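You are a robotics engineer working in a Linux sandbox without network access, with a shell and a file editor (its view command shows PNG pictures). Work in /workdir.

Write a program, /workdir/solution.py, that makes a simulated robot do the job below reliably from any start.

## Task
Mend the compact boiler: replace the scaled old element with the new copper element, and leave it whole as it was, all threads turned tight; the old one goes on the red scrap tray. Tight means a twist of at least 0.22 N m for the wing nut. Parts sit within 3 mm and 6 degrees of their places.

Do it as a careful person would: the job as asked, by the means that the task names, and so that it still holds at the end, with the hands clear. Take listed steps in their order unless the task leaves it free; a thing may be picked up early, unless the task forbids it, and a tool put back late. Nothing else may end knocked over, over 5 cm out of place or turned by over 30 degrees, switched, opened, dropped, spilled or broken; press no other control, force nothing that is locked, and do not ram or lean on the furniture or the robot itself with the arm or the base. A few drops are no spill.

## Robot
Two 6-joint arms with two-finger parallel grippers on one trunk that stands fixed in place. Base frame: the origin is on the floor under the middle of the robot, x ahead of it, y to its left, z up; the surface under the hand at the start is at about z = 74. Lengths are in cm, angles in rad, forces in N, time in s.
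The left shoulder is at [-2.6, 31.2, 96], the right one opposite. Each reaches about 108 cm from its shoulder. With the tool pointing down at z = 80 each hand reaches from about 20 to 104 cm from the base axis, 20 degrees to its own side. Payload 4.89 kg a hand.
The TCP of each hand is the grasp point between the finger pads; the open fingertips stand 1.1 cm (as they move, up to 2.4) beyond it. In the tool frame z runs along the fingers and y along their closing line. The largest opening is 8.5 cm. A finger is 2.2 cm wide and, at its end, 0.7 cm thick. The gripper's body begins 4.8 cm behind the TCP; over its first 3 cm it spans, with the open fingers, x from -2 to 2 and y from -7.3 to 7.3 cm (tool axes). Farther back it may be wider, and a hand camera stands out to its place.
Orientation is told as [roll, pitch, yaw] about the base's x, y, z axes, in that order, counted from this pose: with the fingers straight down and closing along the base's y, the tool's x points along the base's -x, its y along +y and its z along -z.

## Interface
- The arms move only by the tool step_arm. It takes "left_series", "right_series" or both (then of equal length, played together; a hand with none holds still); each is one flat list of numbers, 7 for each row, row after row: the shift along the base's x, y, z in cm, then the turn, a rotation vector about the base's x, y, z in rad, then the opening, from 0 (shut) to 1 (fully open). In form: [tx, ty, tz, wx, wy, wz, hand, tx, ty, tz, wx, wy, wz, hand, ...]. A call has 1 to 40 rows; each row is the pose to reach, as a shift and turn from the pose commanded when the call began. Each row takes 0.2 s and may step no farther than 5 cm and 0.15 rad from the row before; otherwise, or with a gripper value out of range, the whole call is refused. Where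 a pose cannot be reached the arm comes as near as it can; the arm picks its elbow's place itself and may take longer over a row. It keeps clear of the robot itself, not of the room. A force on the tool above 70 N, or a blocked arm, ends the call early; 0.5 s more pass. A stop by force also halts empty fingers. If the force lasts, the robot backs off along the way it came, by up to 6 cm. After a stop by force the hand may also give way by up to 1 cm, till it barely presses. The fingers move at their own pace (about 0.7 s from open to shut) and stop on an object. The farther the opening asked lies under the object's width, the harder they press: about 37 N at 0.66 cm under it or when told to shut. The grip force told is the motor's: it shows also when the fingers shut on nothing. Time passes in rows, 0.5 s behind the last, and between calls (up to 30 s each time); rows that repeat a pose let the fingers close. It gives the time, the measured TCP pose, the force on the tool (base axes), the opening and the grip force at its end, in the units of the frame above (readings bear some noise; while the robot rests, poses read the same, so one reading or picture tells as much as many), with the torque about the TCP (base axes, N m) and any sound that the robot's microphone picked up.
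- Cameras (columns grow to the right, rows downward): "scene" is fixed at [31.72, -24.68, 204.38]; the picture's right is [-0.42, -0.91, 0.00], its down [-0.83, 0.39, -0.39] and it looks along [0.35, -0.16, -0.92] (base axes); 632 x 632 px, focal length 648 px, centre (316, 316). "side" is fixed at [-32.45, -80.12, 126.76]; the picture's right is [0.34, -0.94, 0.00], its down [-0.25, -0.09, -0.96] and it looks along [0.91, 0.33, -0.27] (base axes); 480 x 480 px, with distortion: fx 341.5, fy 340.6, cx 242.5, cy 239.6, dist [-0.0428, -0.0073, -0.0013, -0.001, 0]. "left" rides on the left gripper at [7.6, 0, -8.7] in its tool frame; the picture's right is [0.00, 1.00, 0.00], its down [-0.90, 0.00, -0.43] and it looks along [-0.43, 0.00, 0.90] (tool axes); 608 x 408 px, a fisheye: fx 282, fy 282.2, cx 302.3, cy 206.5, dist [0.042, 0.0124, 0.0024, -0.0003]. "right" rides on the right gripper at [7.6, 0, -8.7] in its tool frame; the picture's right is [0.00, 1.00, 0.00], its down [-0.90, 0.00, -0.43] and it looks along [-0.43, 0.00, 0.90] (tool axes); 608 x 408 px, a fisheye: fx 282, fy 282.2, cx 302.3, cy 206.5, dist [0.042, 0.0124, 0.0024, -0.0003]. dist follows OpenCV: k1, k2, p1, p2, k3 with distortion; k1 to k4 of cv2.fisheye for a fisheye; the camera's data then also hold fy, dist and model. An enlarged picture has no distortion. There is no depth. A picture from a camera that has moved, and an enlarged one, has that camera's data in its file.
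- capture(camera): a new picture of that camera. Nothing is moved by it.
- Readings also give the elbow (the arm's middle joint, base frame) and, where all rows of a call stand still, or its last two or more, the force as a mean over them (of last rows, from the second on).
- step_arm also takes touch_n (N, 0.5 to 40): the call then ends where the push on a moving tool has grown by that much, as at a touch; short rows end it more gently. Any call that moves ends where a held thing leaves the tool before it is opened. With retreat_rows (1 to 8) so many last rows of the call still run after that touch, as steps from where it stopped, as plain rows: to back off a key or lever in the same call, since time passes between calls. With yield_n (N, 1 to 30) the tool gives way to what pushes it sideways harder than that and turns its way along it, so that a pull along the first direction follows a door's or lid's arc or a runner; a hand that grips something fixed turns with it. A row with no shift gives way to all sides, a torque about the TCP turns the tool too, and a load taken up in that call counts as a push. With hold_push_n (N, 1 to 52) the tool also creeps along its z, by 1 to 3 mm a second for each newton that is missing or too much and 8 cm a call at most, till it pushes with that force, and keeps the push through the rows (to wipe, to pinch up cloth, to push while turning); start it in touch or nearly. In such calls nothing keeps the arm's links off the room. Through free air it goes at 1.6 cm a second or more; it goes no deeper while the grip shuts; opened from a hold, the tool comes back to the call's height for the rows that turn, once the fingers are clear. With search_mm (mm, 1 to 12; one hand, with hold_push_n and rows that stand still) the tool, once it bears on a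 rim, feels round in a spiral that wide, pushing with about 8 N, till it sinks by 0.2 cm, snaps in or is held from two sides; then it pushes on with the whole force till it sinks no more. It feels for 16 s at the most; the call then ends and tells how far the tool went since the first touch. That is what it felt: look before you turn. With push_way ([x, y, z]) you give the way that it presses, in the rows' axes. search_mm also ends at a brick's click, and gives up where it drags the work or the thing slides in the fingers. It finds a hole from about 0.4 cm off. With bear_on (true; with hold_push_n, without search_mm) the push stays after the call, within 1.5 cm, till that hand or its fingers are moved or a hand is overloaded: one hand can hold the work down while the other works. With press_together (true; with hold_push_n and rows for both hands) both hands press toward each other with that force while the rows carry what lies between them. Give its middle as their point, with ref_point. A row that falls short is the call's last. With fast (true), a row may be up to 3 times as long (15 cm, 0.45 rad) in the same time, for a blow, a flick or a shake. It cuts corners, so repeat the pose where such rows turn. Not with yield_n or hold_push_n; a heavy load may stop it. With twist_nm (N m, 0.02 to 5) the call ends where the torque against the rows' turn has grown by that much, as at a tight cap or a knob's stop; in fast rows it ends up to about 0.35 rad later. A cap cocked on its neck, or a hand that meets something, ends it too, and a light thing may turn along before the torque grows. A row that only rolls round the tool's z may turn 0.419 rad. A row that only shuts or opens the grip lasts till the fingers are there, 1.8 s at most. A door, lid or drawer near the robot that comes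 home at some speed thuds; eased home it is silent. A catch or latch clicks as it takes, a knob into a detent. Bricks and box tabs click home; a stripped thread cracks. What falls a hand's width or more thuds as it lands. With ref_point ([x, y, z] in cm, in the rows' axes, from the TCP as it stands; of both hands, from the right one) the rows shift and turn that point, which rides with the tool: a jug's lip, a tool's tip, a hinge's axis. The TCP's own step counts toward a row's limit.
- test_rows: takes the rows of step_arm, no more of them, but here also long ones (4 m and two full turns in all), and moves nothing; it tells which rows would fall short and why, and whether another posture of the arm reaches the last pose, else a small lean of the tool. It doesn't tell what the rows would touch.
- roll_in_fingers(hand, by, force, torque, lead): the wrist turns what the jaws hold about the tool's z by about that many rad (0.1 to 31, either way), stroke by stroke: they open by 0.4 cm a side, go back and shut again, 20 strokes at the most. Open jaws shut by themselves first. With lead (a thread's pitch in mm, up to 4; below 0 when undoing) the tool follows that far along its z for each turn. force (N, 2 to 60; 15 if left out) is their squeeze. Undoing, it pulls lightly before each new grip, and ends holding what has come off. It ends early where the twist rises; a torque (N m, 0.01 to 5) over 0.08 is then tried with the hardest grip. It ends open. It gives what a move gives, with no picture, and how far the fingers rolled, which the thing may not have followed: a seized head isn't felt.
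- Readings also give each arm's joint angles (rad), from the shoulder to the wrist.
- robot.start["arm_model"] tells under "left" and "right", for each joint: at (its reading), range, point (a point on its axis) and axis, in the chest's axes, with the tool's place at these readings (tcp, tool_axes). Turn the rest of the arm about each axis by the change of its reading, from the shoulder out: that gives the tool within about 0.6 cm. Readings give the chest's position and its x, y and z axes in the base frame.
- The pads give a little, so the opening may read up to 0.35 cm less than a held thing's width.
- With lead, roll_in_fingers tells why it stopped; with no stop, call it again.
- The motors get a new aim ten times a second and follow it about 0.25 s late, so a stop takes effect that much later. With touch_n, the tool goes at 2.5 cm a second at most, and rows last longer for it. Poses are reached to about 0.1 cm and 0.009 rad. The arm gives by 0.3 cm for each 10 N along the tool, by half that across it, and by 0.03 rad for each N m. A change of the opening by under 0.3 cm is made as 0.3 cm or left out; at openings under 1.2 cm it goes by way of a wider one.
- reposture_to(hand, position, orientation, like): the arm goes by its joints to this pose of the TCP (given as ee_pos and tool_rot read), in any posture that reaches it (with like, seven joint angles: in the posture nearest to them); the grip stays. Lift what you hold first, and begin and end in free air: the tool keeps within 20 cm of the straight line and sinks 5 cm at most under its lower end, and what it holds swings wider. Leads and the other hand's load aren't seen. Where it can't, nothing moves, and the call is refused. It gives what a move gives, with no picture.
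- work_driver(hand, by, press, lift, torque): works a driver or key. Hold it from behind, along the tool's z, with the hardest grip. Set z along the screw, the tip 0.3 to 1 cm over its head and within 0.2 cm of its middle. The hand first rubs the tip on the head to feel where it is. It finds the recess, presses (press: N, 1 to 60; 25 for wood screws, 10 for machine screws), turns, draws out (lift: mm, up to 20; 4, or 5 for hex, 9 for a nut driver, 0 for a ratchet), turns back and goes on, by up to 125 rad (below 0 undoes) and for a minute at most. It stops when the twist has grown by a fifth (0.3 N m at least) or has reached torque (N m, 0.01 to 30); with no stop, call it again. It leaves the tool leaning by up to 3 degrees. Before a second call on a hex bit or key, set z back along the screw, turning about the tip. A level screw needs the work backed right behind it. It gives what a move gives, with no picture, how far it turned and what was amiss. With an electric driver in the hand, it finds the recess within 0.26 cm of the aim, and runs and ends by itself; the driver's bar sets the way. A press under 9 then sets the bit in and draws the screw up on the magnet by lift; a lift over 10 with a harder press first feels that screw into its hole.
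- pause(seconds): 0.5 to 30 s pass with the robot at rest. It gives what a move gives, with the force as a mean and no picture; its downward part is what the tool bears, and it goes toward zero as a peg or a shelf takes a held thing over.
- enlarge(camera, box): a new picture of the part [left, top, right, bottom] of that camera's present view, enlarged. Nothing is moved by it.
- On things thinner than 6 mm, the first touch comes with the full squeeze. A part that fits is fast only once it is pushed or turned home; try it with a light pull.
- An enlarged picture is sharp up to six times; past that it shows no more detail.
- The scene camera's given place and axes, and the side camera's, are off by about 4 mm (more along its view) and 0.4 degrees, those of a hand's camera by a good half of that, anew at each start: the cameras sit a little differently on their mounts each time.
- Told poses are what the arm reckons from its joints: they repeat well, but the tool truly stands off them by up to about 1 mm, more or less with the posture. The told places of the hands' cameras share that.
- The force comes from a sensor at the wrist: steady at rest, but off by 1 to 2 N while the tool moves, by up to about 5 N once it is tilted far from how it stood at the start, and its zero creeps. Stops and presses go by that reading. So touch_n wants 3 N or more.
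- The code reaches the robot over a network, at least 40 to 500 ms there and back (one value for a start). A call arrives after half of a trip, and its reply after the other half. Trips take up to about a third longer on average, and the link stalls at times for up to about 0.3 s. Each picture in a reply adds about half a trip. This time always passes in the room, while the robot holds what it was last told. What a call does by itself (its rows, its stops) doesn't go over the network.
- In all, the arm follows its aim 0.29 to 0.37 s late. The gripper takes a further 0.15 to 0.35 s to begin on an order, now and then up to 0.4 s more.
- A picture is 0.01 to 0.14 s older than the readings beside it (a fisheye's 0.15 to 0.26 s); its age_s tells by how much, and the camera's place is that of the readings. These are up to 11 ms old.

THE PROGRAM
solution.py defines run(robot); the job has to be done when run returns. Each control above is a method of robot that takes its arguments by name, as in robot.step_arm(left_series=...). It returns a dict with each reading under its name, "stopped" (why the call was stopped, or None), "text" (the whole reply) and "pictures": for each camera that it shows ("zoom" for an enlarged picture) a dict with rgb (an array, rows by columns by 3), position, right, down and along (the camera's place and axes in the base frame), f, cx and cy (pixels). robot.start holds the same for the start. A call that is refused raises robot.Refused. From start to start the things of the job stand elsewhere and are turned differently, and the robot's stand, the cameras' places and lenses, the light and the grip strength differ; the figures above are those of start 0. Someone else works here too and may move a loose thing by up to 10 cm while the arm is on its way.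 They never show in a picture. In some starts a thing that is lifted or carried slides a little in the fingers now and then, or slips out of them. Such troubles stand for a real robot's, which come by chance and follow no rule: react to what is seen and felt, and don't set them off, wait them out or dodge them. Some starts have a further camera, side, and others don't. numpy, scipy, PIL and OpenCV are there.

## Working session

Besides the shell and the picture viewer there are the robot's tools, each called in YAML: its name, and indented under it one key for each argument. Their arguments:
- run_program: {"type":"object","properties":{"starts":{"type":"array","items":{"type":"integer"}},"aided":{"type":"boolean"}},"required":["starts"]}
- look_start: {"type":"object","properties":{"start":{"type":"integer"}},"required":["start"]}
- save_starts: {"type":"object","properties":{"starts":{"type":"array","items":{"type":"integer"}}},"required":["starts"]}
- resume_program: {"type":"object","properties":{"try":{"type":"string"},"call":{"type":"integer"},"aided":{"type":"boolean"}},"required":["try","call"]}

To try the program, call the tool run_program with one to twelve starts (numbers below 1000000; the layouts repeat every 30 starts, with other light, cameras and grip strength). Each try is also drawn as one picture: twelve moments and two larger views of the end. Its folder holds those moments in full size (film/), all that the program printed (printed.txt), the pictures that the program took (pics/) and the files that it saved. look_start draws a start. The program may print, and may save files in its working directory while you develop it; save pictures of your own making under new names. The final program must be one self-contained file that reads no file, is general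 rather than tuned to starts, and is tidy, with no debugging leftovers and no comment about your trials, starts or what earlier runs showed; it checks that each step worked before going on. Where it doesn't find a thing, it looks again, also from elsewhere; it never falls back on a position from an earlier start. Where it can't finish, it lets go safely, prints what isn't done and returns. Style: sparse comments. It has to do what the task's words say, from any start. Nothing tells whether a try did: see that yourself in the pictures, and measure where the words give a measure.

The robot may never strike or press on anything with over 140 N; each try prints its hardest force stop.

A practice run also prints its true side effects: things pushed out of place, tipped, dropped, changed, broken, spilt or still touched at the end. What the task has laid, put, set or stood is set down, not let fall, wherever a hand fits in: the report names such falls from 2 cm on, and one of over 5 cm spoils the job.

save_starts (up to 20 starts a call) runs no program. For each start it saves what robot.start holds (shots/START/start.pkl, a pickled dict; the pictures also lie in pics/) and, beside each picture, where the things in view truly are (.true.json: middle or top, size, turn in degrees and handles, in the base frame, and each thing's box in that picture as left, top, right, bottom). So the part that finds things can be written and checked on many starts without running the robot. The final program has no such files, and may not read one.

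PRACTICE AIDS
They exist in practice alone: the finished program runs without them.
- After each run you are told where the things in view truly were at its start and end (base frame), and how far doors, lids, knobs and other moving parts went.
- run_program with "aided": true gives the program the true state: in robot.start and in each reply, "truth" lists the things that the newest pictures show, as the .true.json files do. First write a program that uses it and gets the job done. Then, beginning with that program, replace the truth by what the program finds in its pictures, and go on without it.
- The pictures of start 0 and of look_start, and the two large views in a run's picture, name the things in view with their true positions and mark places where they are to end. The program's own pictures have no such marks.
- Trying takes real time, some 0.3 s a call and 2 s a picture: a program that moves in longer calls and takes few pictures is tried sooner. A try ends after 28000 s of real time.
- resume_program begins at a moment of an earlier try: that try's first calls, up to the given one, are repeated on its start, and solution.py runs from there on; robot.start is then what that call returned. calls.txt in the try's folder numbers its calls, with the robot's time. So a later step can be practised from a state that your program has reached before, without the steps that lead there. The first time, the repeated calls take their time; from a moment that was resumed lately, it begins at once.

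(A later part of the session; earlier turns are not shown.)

```bash
cd /workdir && cat src/h_job.py
```

```text
# ---------------------------------------------------------------- the job

PITCH, THREAD, TIGHT, STIFFNESS, ATTEMPTS = 0.125, 0.8, 0.36, 17, 10
FIRST_SPIN, LAST_SPIN = 2.85, 2.85 - math.pi


class Spanner:
    """Rows that work a wing nut by its hub, told by the last joint's angle. The hand leans where the nut is far off."""

    def __init__(self, arm, T):
        self.arm = arm
        self.leaning = attitude(arm.eased(tool([*T[:2, 3], NUT_SEAT + 3.8], 0)))[1]
        self.base = T[:3, 3].copy()
        self.straight = arm.posture(tool(self.base + 2.6 * Z, 0, self.leaning)).swing
        self.wings = yaw_of(T) + math.pi / 2 - self.straight
        self.idle_force = self.idle_torque = 0.0

    def pull(self):
        return self.idle_force - self.arm.force[2]

    def twist(self):
        return self.arm.torque[2] - self.idle_torque

    def nut(self, spin):
        return flat(*self.base, self.straight + spin - math.pi / 2)

    def at(self, spin, lift=0.0):
        hub = self.base + Z * (0.6 + 1.2 * np.linalg.norm(self.leaning) + lift)
        return self.arm.eased(tool(hub, self.straight + spin, self.leaning) @ flat(0, 0, -2.0))

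    def roll(self, first, last, jaw, lift=0.0, step=0.4):
        spins = np.linspace(first, last, max(1, math.ceil(abs(last - first) / step)) + 1)
        return [(self.at(spin, lift), jaw) for spin in spins[1:]]

    def stroke(self, first, last, step):
        self.base[2] = max(self.base[2] + PITCH * (last - first) / (2 * math.pi), NUT_SEAT)
        return self.roll(first, last, 0, step=step)

    def regrip(self, first, last):
        """Lets go, turns the hand above the wings, and takes the hub again."""
        rise = [(self.at(first, lift), NUT_GAP) for lift in (0, 1.5, 2.2)]
        sink = [(self.at(last, lift), NUT_GAP) for lift in (2.2, 0.7, 0, 0, 0)]
        return [(self.at(first), 0), *rise, *self.roll(first, last, NUT_GAP, 2.2), *sink, (self.at(last), 0)]


class Job(Bench):
    def survey(self):
        for arm in self.arms:
            arm.follow(arm.sweep(arm.pose, arm.home), 3.5)
        stances = [flat(0, 0, 0, yaw) for yaw in np.arange(-1.0, 0.8, 0.06)]
        finds = []
        for camera in sorted(self.robot.start['pictures'], key=lambda name: name != 'scene'):
            view = View(self.robot.capture(camera=camera)['pictures'][camera])
            finds += [fit(BENCH, T, [view], [2, 2, 0.4, 0, 0, 0.06], 2.0)
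                      for T in search(BENCH, stances, grid((85, 0, 0), (24, 54), 1.5), 1.5, [view], 6)]
            T, seen = best(finds)
            if seen > 0.46:
                break
        self.board.T = self.boiler.T = flat(*T[:2, 3], 0, yaw_of(T))
        for part in self.cover, *self.nuts, self.frame, self.old, self.thermostat:
            part.T, part.fixed = site(part.seats[0]), True
        self.use(max(self.arms, key=lambda arm: arm.posture(self.boiler.T @ tool(100 * Z, 0)).slack))
        self.tray.T = self.board.T @ flat(0, 26.5, BOARD_TOP)
        self.new.T = self.board.T @ flat(2, -26, BOARD_TOP + 9.2)

    def find(self, *things):
        for thing in things:
            if thing.seen and thing in self.doubts:
                self.spot(thing, 0)
            self.doubts.discard(thing)
        for thing in sorted(things, key=lambda thing: -thing.shape.radius):
            if not thing.seen:
                self.locate(thing)

    def suspect(self, point):
        """Has the loose parts near this point looked at again."""
        self.doubts.update(part for part in self.parts if not part.fixed and part is not self.arm.part
                           and np.linalg.norm((part.middle() - point)[:2]) < 12 + part.shape.radius)

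    def close_on(self, part, goal, grip, out):
        """Comes in round the part and shuts the fingers; gives the force reading from before."""
        arm = self.arm
        arm.approach([shifted(goal, 0.6 * out)], 1.0)
        if arm.approach([shifted(goal, 0.2 * out), goal], touch_n=6) and gap(arm.pose, goal)[0] > 0.3:
            part.seen = False
            raise Trouble(f'the fingers met something on their way to the {part.name}')
        unloaded = arm.force[2]
        arm.set_jaw(0)
        if arm.width < 0.12 or (abs(arm.width - grip.width) > 0.4 and grip.cost < ROUGH):
            part.seen = False
            raise Trouble(f'the fingers missed the {part.name}')
        return unloaded

    def pick(self, part, grip):
        arm, before, lift = self.arm, part.T, part.lift(part.T)
        out = self.way_out(arm, part.T @ grip.pose, grip.opening, self.scenery())[1]
        part.misses.append(grip.pose)
        self.travel(shifted(part.T @ grip.pose, out), grip.opening)
        if not self.check(part) or differ(before, part.T, 0.6, 0.15):
            part.misses.pop()
            raise Trouble(f'the {part.name} is not where it was')
        unloaded = self.close_on(part, part.T @ grip.pose, grip, out)
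        arm.part, arm.grip, arm.held, part.fixed = part, grip._replace(width=arm.width), inv(grip.pose), False
        if arm.nudge(Z * 3, 0.4) or unloaded - arm.force[2] > 12:
            arm.part, part.fixed = None, bool(place_under(part.T, part.seats))
            arm.go(part.T @ grip.pose, 1.0)
            raise Trouble(f'the {part.name} does not come away')
        if lift > 3:
            arm.nudge(Z * (lift - 3), 1.0)
        part.misses.clear()

    def engage(self, nut, lowest):
        """Takes the nut on its stud by the hub, with the last joint less than half a turn above that angle."""
        self.turn_to(nut.middle() + 3 * Z, 0.3)
        arm, spanner = self.arm, Spanner(self.arm, nut.T)
        self.travel(spanner.at(lowest + QUARTER, 4), NUT_GAP)
        if not (self.check(nut) and nut.seated()):
            nut.seen = False
            raise Trouble(f'the {nut.name} is not seen on its stud')
        spanner = Spanner(arm, nut.T)
        first = (spanner.wings - lowest) % math.pi + lowest
        arm.play(spanner.roll(lowest + QUARTER, first, NUT_GAP, 4))
        spanner.idle_torque = arm.torque[2]
        spanner.idle_force = self.close_on(nut, spanner.at(first), nut.grips[0], 4 * Z)
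        arm.aim = spanner.at(first)
        return spanner, first

    def unscrew(self, nut):
        """Half turns, each with a light pull at its end, till the nut comes away."""
        spanner, first = self.engage(nut, -FIRST_SPIN)
        arm, last = self.arm, -LAST_SPIN
        rows = spanner.stroke(first, last, 0.2)
        for _ in range(26):
            stopped = arm.play(rows + [(spanner.at(last, 0.4), 0)] * 3)
            nut.T = spanner.nut(last)
            if stopped or abs(arm.width - HUB) > 0.5:
                break
            if spanner.pull() < 3:
                held = inv(spanner.at(last)) @ nut.T
                if not arm.nudge(Z * 0.7, 0.2, touch_n=5):
                    arm.part, arm.grip, arm.held, nut.fixed = nut, nut.grips[0], held, False
                    arm.nudge(Z * 2, 0.5)
                    return
                arm.aim = shifted(arm.pose, Z * spanner.pull() / STIFFNESS)
            rows = spanner.regrip(last, -FIRST_SPIN) + spanner.stroke(-FIRST_SPIN, last, 0.4)
        raise Trouble(f'the {nut.name} does not come off')

    def start_thread(self, nut, stud):
        """Gives the held nut that rests on its stud a first turn."""
        arm = self.arm
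        arm.nudge(-0.2 * Z)
        turn = [turned(arm.aim, -Z * angle, stud) for angle in np.arange(0, math.pi, 0.14)]
        arm.follow([arm.aim, *itertools.takewhile(arm.reaches, turn)])
        T = arm.pose @ arm.held
        nut.T = flat(*stud[:2], min(T[2, 3], NUT_SEAT + THREAD), yaw_of(T))

    def tighten(self, nut):
        """Half turns till the twist rises, then small steps till it is tight."""
        self.find(nut)
        if not nut.fixed:
            self.bring(nut, nut.seats)
        spanner, first = self.engage(nut, LAST_SPIN)
        arm = self.arm
        for _ in range(24):
            last = LAST_SPIN
            if arm.play(spanner.stroke(first, last, 0.4 if spanner.base[2] > NUT_SEAT + 0.25 else 0.15), twist_nm=0.12):
                last = wrap(attitude(arm.pose)[0] - spanner.straight)
                while last > -2.7 and spanner.twist() < TIGHT:
                    last -= 0.1
                    arm.play([(spanner.at(last), 0)])
            nut.T = spanner.nut(last)
            if spanner.twist() >= TIGHT or abs(arm.width - HUB) > 0.5:
                break
            first = last + math.pi
            arm.play(spanner.regrip(last, first))
        tight = spanner.twist() >= TIGHT and nut.T[2, 3] < NUT_SEAT + THREAD / 2
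        self.back_off()
        if not tight:
            self.bring(nut, nut.seats)
            raise Trouble(f'the {nut.name} did not get tight')
        nut.T[2, 3] = NUT_SEAT

    def height_over(self, place):
        return (self.arm.pose @ self.arm.held - site(place))[2, 3]

    def lower(self, place):
        """Lines the held part up over the place and lowers it till it touches; tells whether it got there."""
        arm = self.arm
        play = place.play if arm.grip.cost < MAKESHIFT else 2.0

        def over(height):
            return shifted(site(place) @ inv(arm.held), Z * height)

        self.travel(over(place.stops[0]))
        for height, lower in zip(place.stops, place.stops[1:] or (1.0,)):
            for _ in range(3):
                aimed = over(height)
                self.check_grip()
                if place.base is not self.board and not self.check(place.base):
                    raise Trouble(f'the {place.base.name} is not where it was')
                if differ(aimed, over(height), 3.0, 0.25):
                    raise Trouble(f'the {arm.part.name} has shifted against its place')
                if not differ(aimed, over(height), 0.5, 0.05):
                    break
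                arm.aim = arm.pose
                arm.go(over(height), 1.0)
            if arm.approach([over(lower + 0.6), over(lower)][len(place.stops) < 2:], touch_n=5):
                return self.height_over(place) < play
        arm.approach([over(-0.8)], 0.25 if place.stops[-1] < 3 else 0.5, touch_n=3.5)
        if self.height_over(place) > play and len(place.stops) > 1:
            arm.play([(arm.aim, 0)] * 3, hold_push_n=8, search_mm=3, push_way=[0, 0, -1])
        return self.height_over(place) < play

    def press(self, part):
        """Pushes on the part's top with shut fingertips, harder and harder, till it snaps in."""
        arm = self.arm
        top = apply(part.T, Z * (part.shape.high[2] + fingertip(0)))
        arm.go(tool(top + Z, attitude(arm.pose)[0]), 1.0)
        arm.set_jaw(0)
        unloaded = arm.force[2]
        arm.nudge(-1.8 * Z, 0.25, touch_n=4)
        for _ in range(9):
            if 'snap' in arm.sounds or arm.force[2] - unloaded > 50:
                break
            arm.nudge(-0.45 * Z, 0.25, hold=0)
        arm.nudge(Z * (3 + (arm.force[2] - unloaded) / STIFFNESS), 1.0)
        arm.set_jaw(part.grips[0].opening)
        if 'snap' not in arm.sounds:
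            raise Trouble(f'the {part.name} does not snap in')

    def put(self, place):
        arm, part, grip = self.arm, self.arm.part, self.arm.grip
        fasten = among(place, part.seats)
        arm.sounds.clear()
        if not self.lower(place):
            arm.aim = arm.pose
            arm.nudge(Z * max(place.stops[0] - self.height_over(place), 0), 0.7)
            self.suspect(part.middle())
            raise Trouble(f'the {part.name} does not go into its place')
        T, goal = arm.pose @ arm.held, site(place)
        part.T = shifted(turned(T, -lean(T[:3, :3] @ goal[2, :3]), T[:3, 3]), Z * (goal - T)[2, 3])
        if fasten and part.fastening == 'thread':
            self.start_thread(part, goal[:3, 3])
        arm.part, part.fixed = None, fasten
        self.back_off(grip.opening)
        if fasten and part.fastening == 'snap' and 'snap' not in arm.sounds:
            self.press(part)
        part.seen = grip.cost < MAKESHIFT and tilt(goal) < 0.1 and self.check(part)
        self.find(part)
        if differ(part.T, goal, 2.5, np.inf) or tilt(inv(goal) @ part.T) > 0.3 or part.fixed != fasten:
            raise Trouble(f'the {part.name} has not stayed where it was put')
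        if fasten and not part.fastening and self.check(self.boiler) and differ(part.T, site(place), 0.22, 0.07):
            raise Trouble(f'the {part.name} sits askew')

    def back_off(self, opening=None):
        """Opens fingers that carry nothing, and draws them back."""
        arm = self.arm
        if arm and not arm.part:
            arm.aim = arm.pose
            if arm.jaw == 0:
                arm.set_jaw(opening or min(WIDE, max(arm.width + 1.3, NUT_GAP)))
            arm.aim = arm.pose
            arm.nudge(self.way_out(arm, arm.pose, arm.jaw, self.scenery())[1], 1.0, touch_n=10)

    def let_go(self):
        """Sets down what the hand still holds, and takes the hand away."""
        arm = self.arm
        try:
            if arm.part:
                self.put(self.way(arm.part, arm.part.spots).place)
        except Trouble:
            if arm.part:
                arm.nudge(-40 * Z, 0.5, touch_n=4)
                arm.part = None
        self.back_off()
        self.withdraw()

    def way(self, part, places):
        """Straight to the places if that can be done, a part to be refitted the way round it was; else by a station."""
        held = self.arm.part is part
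        stations = [part.spots, *(self.beds(part, R) for R in part.sides if held or tilt(R) < max(tilt(part.T) - 0.3, 0.1))]
        stations.append(self.beds(part, part.T[:3, :3]))
        choices = [(places, ()), *((station, [places, *stations[:rank]]) for rank, station in enumerate(stations))]
        choices += [(station, ()) for station in (stations if held else stations[:-1])]
        choices += [(stations[-1], (), True)]
        way = next(filter(None, (self.plan(part, *choice) for choice in choices)), None)
        if not way:
            part.seen = held
            raise DeadEnd(f'no hand can move the {part.name}')
        return way

    def bring(self, part, places):
        """Takes the part to one of the places, by way of stations where need be."""
        for _ in range(5):
            self.find(self.boiler, *self.parts, places[0].base)
            if part.fixed and part.fastening == 'thread':
                self.unscrew(part)
            elif self.arm.part is not part:
                arm, grip, _ = self.way(part, places)
                self.use(arm)
                self.pick(part, grip)
            place = self.way(part, places).place
            self.put(place)
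            if among(place, places):
                return
        raise DeadEnd(f'the {part.name} cannot be turned the right way up')

    def remove(self, part):
        self.bring(part, part.spots)

    def refit(self, part):
        self.bring(part, part.seats)

    def renew(self):
        self.refit(self.new)
        turn = flat(0, 0, 0, yaw_of(inv(self.new.T) @ self.boiler.T))
        self.thermostat.seats = [seat._replace(base=self.new, pose=turn @ seat.pose) for seat in self.thermostat.seats]

    def free_tube(self):
        self.find(self.new)
        if not self.plan(self.thermostat, self.thermostat.spots):
            self.remove(self.new)

    def scrapped(self):
        self.find(self.tray, self.old)
        x, y, z = apply(inv(self.tray.T), self.old.middle())
        return not self.arm.part and max(abs(x), abs(y)) < 7.5 and z < 8

    def discard(self):
        try:
            self.bring(self.old, self.scrap)
        except DeadEnd:
            if not self.scrapped():
                raise

    def review(self):
        self.doubts.update([self.tray, self.old])
        if not self.scrapped():
            self.discard()

    def steps(self):
        yield 'find the boiler', self.survey
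        yield 'take the cover off', self.remove, self.cover
        yield 'find the new element', self.locate, self.new
        yield 'make room at the tube', self.free_tube
        for part in self.thermostat, *self.nuts, self.frame:
            yield f'take the {part.name} off', self.remove, part
        yield 'put the old element on the scrap tray', self.discard
        yield 'fit the new element', self.renew
        yield 'fit the clamp frame', self.refit, self.frame
        for nut in self.nuts:
            yield f'screw the {nut.name} on', self.tighten, nut
        yield f'tighten the {self.nuts[0].name} once more', self.tighten, self.nuts[0]
        for part in self.thermostat, self.cover:
            yield f'fit the {part.name}', self.refit, part
        yield 'see that the old element is still on the tray', self.review
        yield 'take the hands away', self.withdraw

    def persist(self, action, *things):
        patience = ATTEMPTS
        while True:
            try:
                return action(*things)
            except (Trouble, self.robot.Refused) as trouble:
                patience -= 4 if isinstance(trouble, DeadEnd) else 1
                if patience <= 0:
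                    raise
                print(f'Trying again: {trouble}.')
                self.back_off()
                for part in self.parts:
                    if not part.seen:
                        self.suspect(part.middle())


def run(robot):
    job = Job(robot)
    steps = list(job.steps())
    for index, (_, *step) in enumerate(steps):
        try:
            job.persist(*step)
        except (Trouble, robot.Refused) as trouble:
            print(f'Stopped: {trouble}. Not done: {"; ".join(name for name, *_ in steps[index:])}.')
            with contextlib.suppress(Trouble, robot.Refused):
                if job.arm:
                    job.let_go()
            return
    print('The boiler is mended.')
```

```bash
cd /workdir && cat src/e_arm.py src/f_things.py
```

```text
# ---------------------------------------------------------------- arms

WIDE, SPARE = 8.5, 0.4
Posture = collections.namedtuple('Posture', 'slack spin swing free joints')


def tool(position, yaw, leaning=np.zeros(3)):
    return pose(position, rot(leaning) @ rot(Z * yaw) @ DOWN)


def attitude(T):
    """Yaw and lean of a tool pose."""
    upright = T[:3, :3] @ DOWN
    return yaw_of(upright), lean(upright[:, 2])


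def line(A, B, step, turn=0.14):
    distance, angle = gap(A, B)
    count = max(1, math.ceil(max(distance / step, angle / turn)))
    return [between(A, B, k / count) for k in range(1, count + 1)]


def polyline(poses, step):
    return [T for A, B in zip(poses, poses[1:]) for T in line(A, B, step)]


def strides(A, B):
    """The fewest rows from A to B; a pure roll may turn farther in one."""
    rolls = A[:3, 2] @ B[:3, 2] > math.cos(0.002) and gap(A, B)[0] < 0.09
    return line(A, B, 4.9, 0.41 if rolls else 0.145)


class Arm:
    """aim and jaw are what was last commanded; held is the pose of the gripped part in the tool frame."""

    def __init__(self, robot, side):
        start = robot.start
        self.robot, self.side, self.sign = robot, side, 1 if side == 'left' else -1
        self.base = start['chest position'] + np.array(start['arm_model'][side]['point'][0]) @ start['chest axes']
        self.home = tool((32, 28 * self.sign, 122), 0)
        self.sounds = set()
        self.read(start)
        self.aim, self.jaw = self.pose, WIDE
        self.lens = start['pictures'][side]
        self.camera = inv(self.pose) @ View(self.lens).told
        self.mount, self.gauges = np.zeros(6), set()
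        self.part = self.grip = self.held = None

    def read(self, reply):
        roll, pitch, yaw = reply[self.side + '_tool_rot']
        self.pose = pose(reply[self.side + '_ee_pos'], rot(Z * yaw) @ rot(Y * pitch) @ rot(X * roll) @ DOWN)
        self.force, self.torque = (np.array(reply[self.side + key]) for key in ('_ft_force', '_ft_torque'))
        self.width, self.text = reply[self.side + '_opening'], reply['text']
        self.sounds.update(re.findall(r'\w+', self.text.partition('heard:')[2].partition('\n')[0]))

    def posture(self, T):
        """For one tool pose or many: the reach to spare, the last and the first joint's angle, the wrist's joints."""
        ahead = T[..., :3, 2]
        wrist = T[..., :3, 3] - 24.2 * ahead
        x, y, _ = np.moveaxis(wrist - self.base, -1, 0)
        swing = np.arctan2(y, x) + self.sign * np.arcsin(13.4 / np.maximum(np.hypot(x, y), 13.4))
        across = np.stack([-np.sin(swing), np.cos(swing), 0 * swing], axis=-1)
        link = np.cross(ahead, across)
        knuckle = wrist - 10 * unit(link)
        forearm = knuckle + self.sign * 13.4 * across
        slack = 81.69 - np.linalg.norm(forearm - self.base, axis=-1)
        spin = np.arctan2(-(link * T[..., :3, 1]).sum(-1), -(link * T[..., :3, 0]).sum(-1))
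        free = (np.abs(spin) < 2.9) & (np.linalg.norm(link, axis=-1) > 0.4)
        return Posture(slack, spin, swing, free, (wrist, knuckle, forearm))

    def reaches(self, T):
        posture = self.posture(T)
        return posture.free and posture.slack > 0.5 * SPARE

    def eased(self, T):
        """The pose, leant towards the robot as far as is needed to reach it."""
        axis = unit(np.cross(T[:3, 3] - self.base, Z))
        for _ in range(12):
            lack = SPARE - self.posture(T).slack
            if lack <= 0:
                break
            T = turned(T, axis * (min(lack, 3) / 30 + 0.002), T[:3, 3])
        return T

    def sweep(self, A, B):
        """Poses from A to B, turning the way round that the last joint can follow."""
        (yaw, leaning), (last_yaw, last_leaning) = attitude(A), attitude(B)
        first, last = self.posture(A), self.posture(B)
        turn = last.spin + last.swing - first.spin - first.swing
        turn += wrap(last_yaw - yaw - turn)
        count = 1 + int(max(gap(A, B)[0] / 3, (abs(turn) + np.linalg.norm(last_leaning - leaning)) / 0.13))
        return [tool(A[:3, 3] + (B - A)[:3, 3] * share, yaw + turn * share, leaning + (last_leaning - leaning) * share)
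                for share in np.linspace(0, 1, count + 1)]

    def body(self, T, opening, loaded=True):
        joints = [(JOINT, pose(place)) for place in self.posture(T).joints]
        load = [(self.part.shape, T @ self.held)] if self.part and loaded else []
        return [*load, (fingers(round(opening, 1)), T), (WRIST, T), *joints]

    def play(self, rows, **options):
        """Runs rows of pose and opening, and tells whether they were cut short."""
        rows = [(T, jaw) for (A, _), (B, jaw) in zip([(self.aim, 0), *rows], rows) for T in strides(A, B)]
        for first in range(0, len(rows), 40):
            series, last = [], np.zeros(3)
            for T, jaw in rows[first:first + 40]:
                turn = rotvec(T[:3, :3] @ self.aim[:3, :3].T)
                last = min(turn, turn - 2 * math.pi * unit(turn), key=lambda way: np.linalg.norm(way - last))
                series += [*(T - self.aim)[:3, 3], *last, jaw / WIDE]
            reply = self.robot.step_arm(**{self.side + '_series': [float(number) for number in series]}, **options)
            self.read(reply)
            short = bool(reply['stopped']) or 'out of reach' in self.text or 'would meet' in self.text
            self.aim, self.jaw = self.pose if short or 'hold_push_n' in options else T, jaw
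            if self.part and jaw == 0 and (self.width < 0.6 * self.grip.width or 'left the' in self.text):
                self.drop()
            if short:
                return True
        return False

    def drop(self):
        part, self.part = self.part, None
        part.T, part.seen = self.pose @ self.held, False
        raise Trouble(f'the {part.name} slipped out of the fingers')

    def follow(self, poses, step=3.0, jaw=None, hold=1, **options):
        rows = polyline([self.aim, *poses], step)
        return self.play([(T, self.jaw if jaw is None else jaw) for T in rows + rows[-1:] * hold], **options)

    def go(self, goal, step=3.0, **options):
        return self.follow([self.eased(T) for T in line(self.aim, goal, step)], step * 1.01, **options)

    def nudge(self, shift, step=0.5, **options):
        return self.go(shifted(self.aim, shift), step, **options)

    def approach(self, goals, step=0.5, **options):
        """Goes from goal to goal, each time making up for what the arm has fallen short."""
        for goal in goals:
            self.aim = self.pose
            if self.go(goal, step, hold=0, **options):
                return True
        return False

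    def set_jaw(self, opening):
        self.play([(self.aim, opening)])

    def preview(self, T):
        """A view that tells what the open hand's camera would have in sight at this pose."""
        view = View(self.lens)
        view.told, view.hand = T @ self.camera, [(fingers(WIDE), T)]
        return view

    def look(self, points, widest=np.inf):
        """A picture from where the hand is, enlarged round these points."""
        pixels = lens_pixels(self.lens, apply(inv(self.pose @ self.camera), points))
        size = np.array(self.lens['rgb'].shape[1::-1])
        low, high = np.clip(pixels.min(axis=0), 0, size), np.clip(pixels.max(axis=0), 0, size)
        side = np.clip((high - low).max() + 30, 100, widest)
        if side > 360:
            return View(self.robot.capture(camera=self.side)['pictures'][self.side], self)
        corner = np.clip((low + high - side) / 2, 0, size - side)
        box = [int(edge) for edge in (*corner, *(corner + side))]
        return View(self.robot.enlarge(camera=self.side, box=box)['pictures']['zoom'], self)
# ---------------------------------------------------------------- things

# A grip that costs MAKESHIFT or more only serves to right a part that has fallen over.
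Grip = collections.namedtuple('Grip', 'pose width opening cost')
# stops are the heights over the place at which the hand halts; play is how far over it a first touch may come.
Place = collections.namedtuple('Place', 'base pose stops play cost')
Way = collections.namedtuple('Way', 'arm grip place')
NUT_GAP, HUB, MAKESHIFT, ROUGH = 2.8, 1.47, 0.3, 2.0
QUARTER = math.pi / 2
ROUND = np.arange(24) * math.pi / 12
BOTH, ACROSS = (0, math.pi), (-QUARTER, QUARTER)
SIDEWAYS = np.roll(np.eye(3), 1, axis=0)


def grips(contact, depth, width, opening, yaws, tilts=(0,), cost=0.0):
    """The pads close on the contact pose along its y, and the fingertips reach past it by the depth."""
    return [Grip(contact @ flat(0, 0, 0, yaw) @ pose(R=rot(Y * angle) @ DOWN) @ flat(0, 0, depth - fingertip(width)),
                 width, opening, cost) for yaw in yaws for angle in tilts]


def cover_grips():
    found = grips(flat(0, 0, 7.5), 0.6, 2.6, 5.0, ACROSS)
    found += grips(flat(0, 0, 7.7), 0.4, 2.6, 5.0, ACROSS, swings(0.2, 0.6, 0.2), 0.25)
    found += grips(flat(0, 0, 8.2), 0.5, 2.6, 5.0, ACROSS, swings(0.8, 1.0, 0.2), 0.4)
    for side, y in itertools.product((-1, 1), (-4, 0, 4)):
        found += grips(flat(5.2 * side, y, 0.6), 0.9, 0.3, 1.8, ACROSS, swings(2.1, math.pi, 0.17), 0.8)
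        found += grips(flat(0, 0, 0, QUARTER * (1 - side)) @ pose((4.9, y, 3.3), SIDEWAYS), 0.9, 6.7, WIDE, BOTH,
                       swings(0, 0.9, 0.15), 1.0)
    return found


def thermostat_grips():
    found = grips(flat(0, 0, 1.0), 1.5, 4.0, 5.4, ROUND, swings(0, 0.6, 0.15))
    found += grips(flat(0, 0, 1.0), 0.9, 4.0, 5.4, ROUND, swings(0, 2.6, 0.2), 0.25)
    for yaw in ROUND:
        found += grips(flat(0, 0, 0, yaw) @ pose((1.2, 0, 1.0), SIDEWAYS), 0.6, 1.97, 3.4, BOTH, cost=0.8)
    for height in -2.2, -6.0:
        found += grips(flat(0, 0, height), 0.5, 0.6, 2.2, ROUND, swings(0.9, 3.0, 0.35), 0.6 - height / 10)
    return found


def nut_grips():
    found = [grip for angle in swings(0, 0.2, 0.1)
             for grip in grips(flat(0, 0, 0.6 + abs(angle)), 0.35, HUB, NUT_GAP, ACROSS, (angle,))]
    found += grips(flat(0, 0, 0.55), 0.3, HUB, 2.4, ACROSS, swings(0.4, 3.0, 0.26), 0.3)
    for depth, roll in itertools.product((0.5, 0.3, 0.12), (0, -0.33, 0.33)):
        found += grips(flat(0, 0, 1.6, roll), depth, 3.5, 4.5, BOTH, swings(0, 3.0, 0.175), 1.0 - depth + abs(roll))
    for y in -1.3, 1.3:
        found += grips(flat(0, y, 1.5), 0.35, 0.36, 1.6, ACROSS, swings(0, 3.0, 0.26), 1.0)
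    return found


def frame_grips():
    found = grips(flat(0, 0, 0.8), 0.55, 5.6, 7.0, ACROSS)
    for y in -4.5, 0, 4.5:
        found += grips(flat(0, y, 0.7), 0.4, 5.6, 7.0, ACROSS, swings(0, math.pi, math.pi / 10), 0.5)
    for x, y in itertools.product((-2.68, 2.68), swings(0, 4.5, 1.5)):
        found += grips(flat(x, y, 0.9), 0.5, 0.25, 1.5, ACROSS, cost=0.9 + abs(y) / 10)
    return found


def element_grips():
    beside_tabs = ROUND[np.abs(np.sin(ROUND)) > 0.45]
    found = grips(flat(0, 0, 2.1), 1.25, 2.16, 3.3, beside_tabs, swings(0, 0.15, 0.15))
    found += grips(flat(0, 0, 2.15), 0.8, 2.16, 3.3, beside_tabs, swings(0, 0.6, 0.15), 0.15)
    found += grips(flat(0, 0, 2.35), 0.6, 2.16, 3.3, ROUND, swings(0, 0.6, 0.15), 0.28)
    for quarter in range(4):
        side = flat(0, 0, 0, quarter * QUARTER)
        found += grips(side @ pose((4.9 if quarter % 2 else 2.7, 0, 0.25), SIDEWAYS), 1.0, 0.5, 2.6, BOTH,
                       swings(0, 0.9, 0.15), 0.3)
    for height in -4.5, -6.6:
        found += grips(flat(0, 0, height), 1.8, 6.7, WIDE, BOTH, swings(1.0, 3.1, 0.15), 0.6)
        for y in -2.9, 2.9:
            found += grips(flat(0, y, height), 1.0, 3.46, 5.2, ACROSS, swings(1.0, 3.1, 0.15), 0.6)
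    for x in -1.35, 1.35:
        for contact in pose((x, 0, -8.82), rot(X * QUARTER)), flat(x, -2.95, -4.8), flat(x, 2.95, -4.8):
            found += grips(contact, 0.8, 0.76, 1.9, ROUND, swings(0.7, 2.5, 0.22), 1.2)
    return found


def tumbled(period, step=0.31):
    """Rotations that cover all ways in which a thing can lie."""
    return [rot(Z * way) @ rot(Y * angle) @ rot(Z * spin) for angle in np.linspace(0, math.pi, 11)
            for way in np.linspace(0, 2 * math.pi, max(1, round(2 * math.pi * math.sin(angle) / step)), False)
            for spin in np.linspace(0, period, max(1, round(period / step)), False)]


class Thing:
    """T is its pose in the base frame; seen tells whether it is believed to be there, fixed that it is not loose.

    least is the share of its edges that a picture has to show. It repeats after a turn by period, 0 if it is round.
    It belongs in its seats and waits at its spots. If it is all of one colour, tint holds that."""

    def __init__(self, name, shape, least, period=math.pi, fixed=False):
        self.name, self.shape, self.least, self.period = name, shape, least, period
        self.T, self.seen, self.fixed, self.leniency = None, True, fixed, 1.0
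        self.seats, self.spots, self.turns, self.tint = [], [], (0,), None
        self.attitudes = self.usual = [rot(Z * yaw) for yaw in np.arange(0, period + 0.01, 0.12)]

    def points(self):
        return apply(self.T, self.shape.hull)

    def middle(self):
        return apply(self.T, self.shape.middle)

    def centred(self, R):
        return pose(-R @ self.shape.middle, R)

    def standing(self, R):
        """The pose in which it rests on the origin."""
        return shifted(self.centred(R), -Z * apply(self.centred(R), self.shape.hull)[:, 2].min())

    def likeness(self, T, views, others):
        if self.tint is None:
            return 1.0
        errors = np.linalg.norm(np.vstack([view.hues(self.shape, T, others) for view in views]) - self.tint, axis=1)
        return (np.exp(-(errors / 0.2) ** 4).sum() / (len(errors) + 1)) ** 2

    def adopt(self, T):
        """Takes over the pose, or that one of its look-alikes which is nearest to the last."""
        spin = heading((inv(self.T) @ T)[:, 0])
        self.T = T @ flat(0, 0, 0, (wrap(spin, self.period) if self.period else 0) - spin)

    def sockets(self):
        return [place for place in self.seats + self.spots if place.stops[1:]]

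    def seated(self):
        seat = place_under(self.T, self.seats)
        if not seat:
            return False
        height = (self.T - site(seat))[2, 3]
        return abs(height) < seat.play and not differ(self.T, shifted(site(seat), Z * height), 0.6, 0.2)


class Part(Thing):
    """Set down on one of its sides, it is on the way to being upright. It may lean by sway when it is lifted."""

    def __init__(self, name, shape, least, ways, fastening=None, period=math.pi, sway=0.0, sides=()):
        super().__init__(name, shape, least, period)
        self.grips, self.fastening, self.sway, self.sides = ways, fastening, sway, sides
        self.misses = []
        self.usual = self.usual + [rot(Z * yaw) @ R @ rot(Z * spin) for R in sides if tilt(R)
                                   for spin in {0, period / 2} for yaw in np.arange(0, 2 * math.pi, 0.16)]
        self.attitudes = self.usual + tumbled(period)

    def lift(self, T):
        """How far it has to rise straight up from this pose to be free."""
        place = place_under(T, self.sockets())
        return max(3.0, place.stops[0] - (T - site(place))[2, 3] if place else 0)

    def rough_grips(self):
        """Level pinches across the part as it lies, to get it out of a corner."""
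        points, found = apply(self.T, self.shape.probes), []
        spread = self.shape.radius / 3
        upper = points[np.argsort(-points[:, 2])]
        for point in upper[np.unique(upper[:, :2] // spread, axis=0, return_index=True)[1]]:
            for yaw, angle in itertools.product(ROUND, swings(0, 0.6, 0.2)):
                tip = max(point[2] - 1.5, points[:, 2].min() + 0.25 + 1.15 * math.sin(abs(angle)))
                hand = flat(*point[:2], tip, yaw) @ pose(R=rot(Y * angle) @ DOWN)
                x, y, z = apply(inv(hand), points).T
                y = y[(np.abs(x) < 1.0) & (z < -0.2) & (z > -3.8)]
                if len(y) > 8 and np.ptp(y) < 7:
                    hand = hand @ flat(0, (y.min() + y.max()) / 2, -fingertip(np.ptp(y)))
                    found.append(Grip(inv(self.T) @ hand, np.ptp(y), np.ptp(y) + 1.2, ROUGH + 20 / len(y) + 0.2 * np.ptp(y)))
        return found


def resting(base, spots, height, yaws, stance=np.eye(4), cost=0.0):
    return [Place(base, flat(x, y, height, yaw) @ stance, (2.5,), 0.7, cost + 0.05 * rank)
            for rank, (x, y) in enumerate(spots) for yaw in yaws]


def seats(base, y, height, yaws, stops, play, cost=0.0):
    """All turns but the first have that cost."""
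    return [Place(base, flat(0, y, height, yaw), stops, play, cost * bool(yaw)) for yaw in yaws]


def site(place):
    return place.base.T @ place.pose


def place_under(T, places):
    near = [place for place in places if np.linalg.norm((site(place) - T)[:2, 3]) < 1.5]
    return min(near, key=lambda place: gap(site(place), T)[1], default=None)


def among(place, places):
    return any(place is other for other in places)
```

```bash
cd /workdir && cat src/a_geom.py src/b_shape.py src/c_parts.py
```

```text
import collections
import contextlib
import functools
import itertools
import math
import re

import cv2
import numpy as np
from scipy.spatial import ConvexHull

X, Y, Z = np.eye(3)
DOWN = np.diag([-1.0, 1.0, -1.0])


class Trouble(Exception):
    """A step did not work."""


class DeadEnd(Trouble):
    """A step did not work, and trying again is unlikely to help."""


# ---------------------------------------------------------------- poses

def rot(vector):
    return cv2.Rodrigues(np.asarray(vector, float))[0]


def rotvec(R):
    axis = np.array([R[2, 1] - R[1, 2], R[0, 2] - R[2, 0], R[1, 0] - R[0, 1]]) / 2
    sine, cosine = np.linalg.norm(axis), (np.trace(R[:3, :3]) - 1) / 2
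    if cosine > -0.99:
        return axis * (math.atan2(sine, cosine) / max(sine, 1e-12))
    outer = (R[:3, :3] + R[:3, :3].T) / 2 - cosine * np.eye(3)
    way = unit(outer[np.argmax(np.diag(outer))])
    return way * math.atan2(sine, cosine) * (1 if way @ axis >= 0 else -1)


def unit(vector):
    return vector / np.maximum(np.linalg.norm(vector, axis=-1, keepdims=True), 1e-12)


def wrap(angle, period=2 * math.pi):
    return (angle + period / 2) % period - period / 2


def swings(least, most, step):
    """Values to both sides of zero, the smallest first."""
    return sorted({sign * size for size in np.arange(least, most + 0.01, step) for sign in (1, -1)}, key=abs)


def pose(position=(0, 0, 0), R=np.eye(3)):
    T = np.eye(4)
    T[:3, :3], T[:3, 3] = R, position
    return T


def flat(x, y, z=0.0, yaw=0.0):
    return pose((x, y, z), rot(Z * yaw))


def inv(T):
    return pose(-T[:3, :3].T @ T[:3, 3], T[:3, :3].T)


def apply(T, points):
    return np.asarray(points, float) @ T[:3, :3].T + T[:3, 3]


def shifted(T, shift):
    return pose(T[:3, 3] + shift, T[:3, :3])


def raised(T, height):
    return pose((*T[:2, 3], height), T[:3, :3])


def turned(T, vector, about):
    R = rot(vector)
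    return pose(about + R @ (T[:3, 3] - about), R @ T[:3, :3])


def between(A, B, share):
    R = rot(rotvec(B[:3, :3] @ A[:3, :3].T) * share) @ A[:3, :3]
    return pose(A[:3, 3] + (B[:3, 3] - A[:3, 3]) * share, R)


def gap(A, B):
    return np.linalg.norm(A[:3, 3] - B[:3, 3]), np.linalg.norm(rotvec(A[:3, :3] @ B[:3, :3].T))


def differ(A, B, distance, angle):
    return np.any(np.greater(gap(A, B), (distance, angle)))


def heading(vector):
    return math.atan2(vector[1], vector[0])


def lean(axis):
    """The level rotation vector that takes the vertical onto this axis."""
    return unit(np.cross(Z, axis)) * math.acos(np.clip(axis[2], -1, 1))


def tilt(T):
    return math.acos(np.clip(T[2, 2], -1, 1))


def yaw_of(T):
    return heading(rot(-lean(T[:3, 2])) @ T[:3, 0])
# ---------------------------------------------------------------- shapes

def ring(points, z):
    return np.c_[points, np.full(len(points), z)]


def circle(radius, x=0.0, y=0.0, count=24):
    return oval(radius, radius, 2, count) + (x, y)


def oval(a, b, power, count=40):
    angle = (np.arange(count) + 0.5) * 2 * math.pi / count
    c, s = np.cos(angle), np.sin(angle)
    radius = (np.abs(c) ** power + np.abs(s) ** power) ** (-1 / power)
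    return np.c_[a * radius * c, b * radius * s]


def plate(x0, x1, y0, y1, corner=0.0, steps=1):
    """A rectangle with cut (one step) or rounded corners."""
    points = []
    for k, (x, y) in enumerate([(x1 - corner, y1 - corner), (x0 + corner, y1 - corner),
                                (x0 + corner, y0 + corner), (x1 - corner, y0 + corner)]):
        for angle in (k + np.linspace(0, 1, steps + 1 if corner else 1)) * math.pi / 2:
            points.append((x + corner * math.cos(angle), y + corner * math.sin(angle)))
    return np.array(points)


def fourfold(quarter):
    quarter = np.array(quarter, float)
    half = np.vstack([quarter, quarter[::-1] * (-1, 1)])
    return np.vstack([half, -half])


def prism(outline, z0, z1, top=None):
    return np.vstack([ring(outline, z0), ring(outline if top is None else top, z1)])


def box(x0, x1, y0, y1, z0, z1):
    return prism(plate(x0, x1, y0, y1), z0, z1)


def rod(a, b, radius):
    a, b = np.array(a, float), np.array(b, float)
    return apply(pose(a, rot(lean(unit(b - a)))), prism(circle(radius, count=16), 0, np.linalg.norm(b - a)))


def mirrored(*solids):
    """The solids and their copies half a turn round the vertical."""
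    return [*solids, *(solid * (-1, -1, 1) for solid in solids)]


class Shape:
    """Convex solids with sample points along their edges, true to within the tolerance.

    Marks are closed lines drawn on it. Plain solids have no edges, and outlines have nothing else."""

    def __init__(self, solids, marks=(), spacing=0.5, plain=(), outlines=(), tolerance=0.035):
        self.planes, self.corners, self.sketches, self.tolerance, samples = [], [], {}, tolerance, []
        for index, points in enumerate([*outlines, *solids, *plain], -len(outlines)):
            hull = ConvexHull(points)
            if index >= 0:
                self.planes.append(np.unique(hull.equations.round(5), axis=0))
                self.corners.append(points[hull.vertices])
            if index >= len(solids):
                continue
            for face, k in itertools.product(range(len(hull.simplices)), range(3)):
                other = hull.neighbors[face, k]
                n1, n2 = hull.equations[face, :3], hull.equations[other, :3]
                if face < other and n1 @ n2 < 0.9999:
                    samples.append((*points[np.delete(hull.simplices[face], k)], n1, n2, (n1 @ n2 < 0.87, 0, 0)))
        for line in marks:
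            samples += [(a, b, Z, Z, (1, 1, 0)) for a, b in zip(line, np.roll(line, -1, axis=0))]
        samples = np.array(samples, float).reshape(-1, 5, 3)
        length = np.linalg.norm(samples[:, 1] - samples[:, 0], axis=1)
        counts = np.maximum(1, np.round(length / spacing)).astype(int)
        share = np.concatenate([[], *((np.arange(n) + 0.5) / n for n in counts)])[:, None]
        a, b, self.side1, self.side2, kind = np.repeat(samples, counts, axis=0).transpose(1, 0, 2)
        self.points, self.ways = a + (b - a) * share, unit(b - a)
        self.crease, self.drawn = kind[:, 0] > 0, kind[:, 1]
        self.weights = np.repeat(length / counts, counts) / spacing
        self.hull = np.vstack(self.corners)
        self.low, self.high = self.hull.min(axis=0), self.hull.max(axis=0)
        self.middle, self.radius = (self.low + self.high) / 2, np.linalg.norm(self.high - self.low) / 2
        probes = np.vstack([self.hull, self.points])
        self.probes = probes[np.unique(np.floor(probes / (2 * spacing)), axis=0, return_index=True)[1]]

    def hides(self, eye, points):
        hidden = np.zeros(len(points), bool)
        for planes in self.planes:
            start = planes[:, :3] @ eye + planes[:, 3] + 0.03
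            end = points @ planes[:, :3].T + planes[:, 3] + 0.03
            with np.errstate(divide='ignore', invalid='ignore'):
                crossing = start / (start - end)
            enter = np.where(start > 0, np.where(end < 0, crossing, 9), 0).max(axis=1)
            leave = np.where((start <= 0) & (end > 0), crossing, 1).min(axis=1)
            hidden |= enter < leave
        return hidden

    def edges(self, eye):
        """The samples that show as edges from this place."""
        sight = eye - self.points
        front1, front2 = (sight * self.side1).sum(1) > 0, (sight * self.side2).sum(1) > 0
        index = np.flatnonzero((front1 != front2) | (front1 & self.crease))
        return index[~self.hides(eye, self.points[index] + 0.3 * self.drawn[index, None] * Z)]

    def sketch(self, eye, count=96):
        """So many evenly spread samples of the edges that show from about this side."""
        side = tuple(np.round(6 * unit(eye - self.middle)))
        if side not in self.sketches:
            index = self.edges(self.middle + (eye - self.middle) * max(1, self.radius / np.linalg.norm(eye - self.middle)))
            length = np.cumsum(self.weights[index])
            self.sketches[side] = index[np.searchsorted(length, (np.arange(count) + 0.5) / count * length[-1])]
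        return self.sketches[side]

    def distance(self, points, limit):
        """How near the points come, up to that limit."""
        points = points[((points > self.low - limit) & (points < self.high + limit)).all(axis=1)]
        if not len(points):
            return limit
        return min(limit, *((points @ planes[:, :3].T + planes[:, 3]).max(axis=1).min() for planes in self.planes))

    def top(self, points):
        """The height of the shape at these places."""
        best = np.full(len(points), -np.inf)
        for planes in self.planes:
            upper = planes[planes[:, 2] > 0.01]
            height = (-(points[:, :2] @ upper[:, :2].T + upper[:, 3]) / upper[:, 2]).min(axis=1)
            inside = (np.c_[points[:, :2], height] @ planes[:, :3].T + planes[:, 3]).max(axis=1) < 0.01
            best = np.where(inside, np.maximum(best, height), best)
        return best


def clearance(moving, fixed, limit=3.0):
    """The least distance between two lists of shapes with their poses."""
    for (a, A), (b, B) in itertools.product(moving, fixed):
        if np.linalg.norm(apply(A, a.middle) - apply(B, b.middle)) < a.radius + b.radius + limit:
            relative = inv(B) @ A
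            limit = min(limit, b.distance(apply(relative, a.probes), max(limit, 0.0)))
            limit = min(limit, a.distance(apply(inv(relative), b.probes), max(limit, 0.0)))
            if limit < -1:
                break
    return limit
# The boiler, the board and the table have their origin on the floor under the element, x away from the robot.
TABLE_TOP, BOARD_TOP, BOILER_TOP, NUT_SEAT = 74.0, 75.2, 90.2, 91.1
STUD, TUBE = 7.8, np.array([-10.2, -33.1, 83.6])
BOARD_SOLIDS = [box(-17.7, 15.3, -38, 38, TABLE_TOP, BOARD_TOP), prism(circle(1.2, *TUBE[:2]), BOARD_TOP, TUBE[2]),
                box(-0.7, 4.7, -32.6, -30.1, BOARD_TOP, 84.9), box(-0.7, 4.7, -22.0, -19.5, BOARD_TOP, 84.9)]
CASE = prism(plate(-13.0, 12.4, -12.4, 12.4, 3.6, 5), 75.8, 89.4, plate(-12.8, 12.2, -12.2, 12.2, 3.5, 5))
CASE_TOP = ring(plate(-12.25, 11.65, -11.6, 11.6, 3.0, 5), BOILER_TOP)
CASE_MARKS = [ring(plate(-10.62, -6.96, -8.78, -3.97), BOILER_TOP), ring(circle(0.8, -8.75, 8.0), BOILER_TOP + 0.05)]
COVER_BODY = prism(fourfold([(5.42, 8.05), (5.1, 10.17), (4.27, 10.62)]), 0, 6.6,
                   fourfold([(5.1, 7.75), (4.8, 9.93), (3.87, 10.26)]))
COVER_HANDLE = box(-1.2, 1.2, -4.35, 4.35, 6.6, 8.35)
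TRAY_SOLID = prism(plate(-9.6, 9.6, -8.7, 8.7, 1.0, 4), 0, 3.0, plate(-10, 10, -9, 9, 1.1, 4))

ROOM = Shape([], plain=[box(-23.5, 55, -125, 49, 70, TABLE_TOP), box(-150, 60, 50, 60, 0, 200),
                        prism(plate(21, 52, -68, -5), TABLE_TOP, 102, plate(30, 44, -68, -5)),
                        prism(plate(0, 25, -70, -44.5, 4), TABLE_TOP, 83, plate(4, 21, -66, -49, 4)),
                        box(-18, 20, -115, -76, TABLE_TOP, 79)])
BOARD = Shape(BOARD_SOLIDS, plain=[box(-0.7, 4.7, -32.6, -32.1, 84.9, 85.5), box(-0.7, 4.7, -20.0, -19.5, 84.9, 85.5)])
BOILER = Shape([prism(oval(4.17, 6.35, 2.6), 89.4, 90.68),
                *mirrored(prism(circle(0.89, 0, STUD), 89.4, 90.8),
                          np.vstack([prism(circle(0.39, 0, STUD), 90.8, 92.43), ring(circle(0.3, 0, STUD), 92.6)]))],
               [ring(fourfold([(5.81, 8.44), (5.48, 10.36), (4.5, 11.0)]), BOILER_TOP), *CASE_MARKS], 0.3,
               plain=[CASE, box(-12.2, -5.9, -11.5, 11.5, 89.4, BOILER_TOP), box(5.9, 11.6, -11.5, 11.5, 89.4, BOILER_TOP)])
SHUT_SOLIDS = [np.vstack([CASE, CASE_TOP]), COVER_BODY + 89.4 * Z, COVER_HANDLE + 89.4 * Z]
SHUT_BOILER = Shape(SHUT_SOLIDS[1:], CASE_MARKS, 0.4, plain=SHUT_SOLIDS[:1])
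BENCH = Shape([*SHUT_SOLIDS, *BOARD_SOLIDS, TRAY_SOLID + (0, 26.5, BOARD_TOP)], CASE_MARKS, 1.0)
TRAY = Shape([TRAY_SOLID])
TRAY_WALLS = Shape([], plain=[box(-10, 10, -9, 9, 0, 0.4),
                              *mirrored(box(9.4, 10, -9, 9, 0, 3), box(-10, 10, 8.4, 9, 0, 3))])
COVER_WALL = COVER_BODY[[0, 11, 12, 23]]
COVER = Shape([COVER_HANDLE], outlines=[COVER_BODY], tolerance=0.09,
              plain=[*mirrored(COVER_BODY[COVER_BODY[:, 1] > 0], np.vstack([COVER_WALL, COVER_WALL - 0.3 * X])),
                     prism(COVER_BODY[12:, :2], 6.3, 6.6)])
THERMOSTAT = Shape([np.vstack([prism(circle(2.0), 0, 1.76), ring(circle(1.8), 1.97)]), prism(circle(0.3), -7.9, 0)],
                   [ring(circle(0.72), 2.0)], 0.2)
WING = np.array([(x, y, z) for x in (-0.18, 0.18)
                 for y, z in [(0.55, 0.25), (1.66, 0.94), (1.79, 1.93), (1.31, 2.11), (0.55, 0.95)]])
NUT = Shape([prism(circle(0.78), 0, 1.04), *mirrored(WING)], [ring(circle(0.43), 1.04)], 0.12)
FRAME = Shape(mirrored(box(2.55, 2.8, -5.78, 5.78, 0, 1.38), box(2.0, 2.8, -5.78, 5.78, 0, 0.27),
                       box(-2.0, 2.0, 4.43, 5.78, 0, 0.27), box(-1.19, 1.19, 5.78, 7.04, 0, 0.27),
                       prism(circle(1.2, 0, STUD), 0, 0.27)), mirrored(ring(circle(0.48, 0, STUD), 0.27)), 0.3)
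ELEMENT = Shape([prism(oval(3.6, 5.8, 2.6), 0, 0.5), prism(circle(1.1), 0.3, 3.0), prism(circle(0.58), -6.9, 0),
                 *mirrored(prism(circle(0.38, 1.35, 2.95), -7.8, 0), prism(circle(0.38, 1.35, -2.95), -7.8, 0),
                           rod((1.35, -1.9, -8.82), (1.35, 1.9, -8.82), 0.38),
                           prism(circle(0.38, 0, 3.0), 0.3, 0.8), box(-0.04, 0.04, 2.69, 3.31, 0.8, 1.66))],
                [ring(oval(3.0, 5.2, 2.6), 0.6), ring(circle(0.41), 2.86)], 0.3)
SOCKET = Shape([prism(circle(1.2), BOARD_TOP - TUBE[2], 0)], [ring(circle(0.6), -0.25)], 0.2)
WRIST = Shape([prism(circle(4.2, count=12), -24, -8), box(3, 10, -2.5, 2.5, -13, -7)])
JOINT = Shape([prism(circle(6, count=8), -6, 6)], spacing=1.0)


def fingertip(opening):
    return np.interp(opening, [0, 1.5, 4.6, 7.0, 8.5], [2.4, 2.35, 2.0, 1.55, 1.1])


@functools.lru_cache
def fingers(opening):
    y, tip = opening / 2, fingertip(opening)
    knuckle = 5.2 + 0.25 * opening
    pad = box(-1.15, 1.15, y, y + 0.8, tip - 3.8, tip)
    finger = np.vstack([ring(plate(-0.7, 0.7, y + 0.7, y + 1.4), tip - 0.8),
                        ring(plate(-0.7, 0.7, y + 0.7, y + 2.0), tip - 3.8)])
    link = np.vstack([ring(plate(-1.7, 1.7, y + 0.4, y + 1.9), tip - 3.7),
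                      ring(plate(-1.1, 1.1, y + 0.4, y + 3.9), tip - 4.2), ring(plate(-2.0, 2.0, 0.6, knuckle), -7.8)])
    return Shape([*mirrored(pad, finger, link), box(-3.0, 3.0, -3.8, 3.8, -8.0, -6.0)], spacing=0.3)
```

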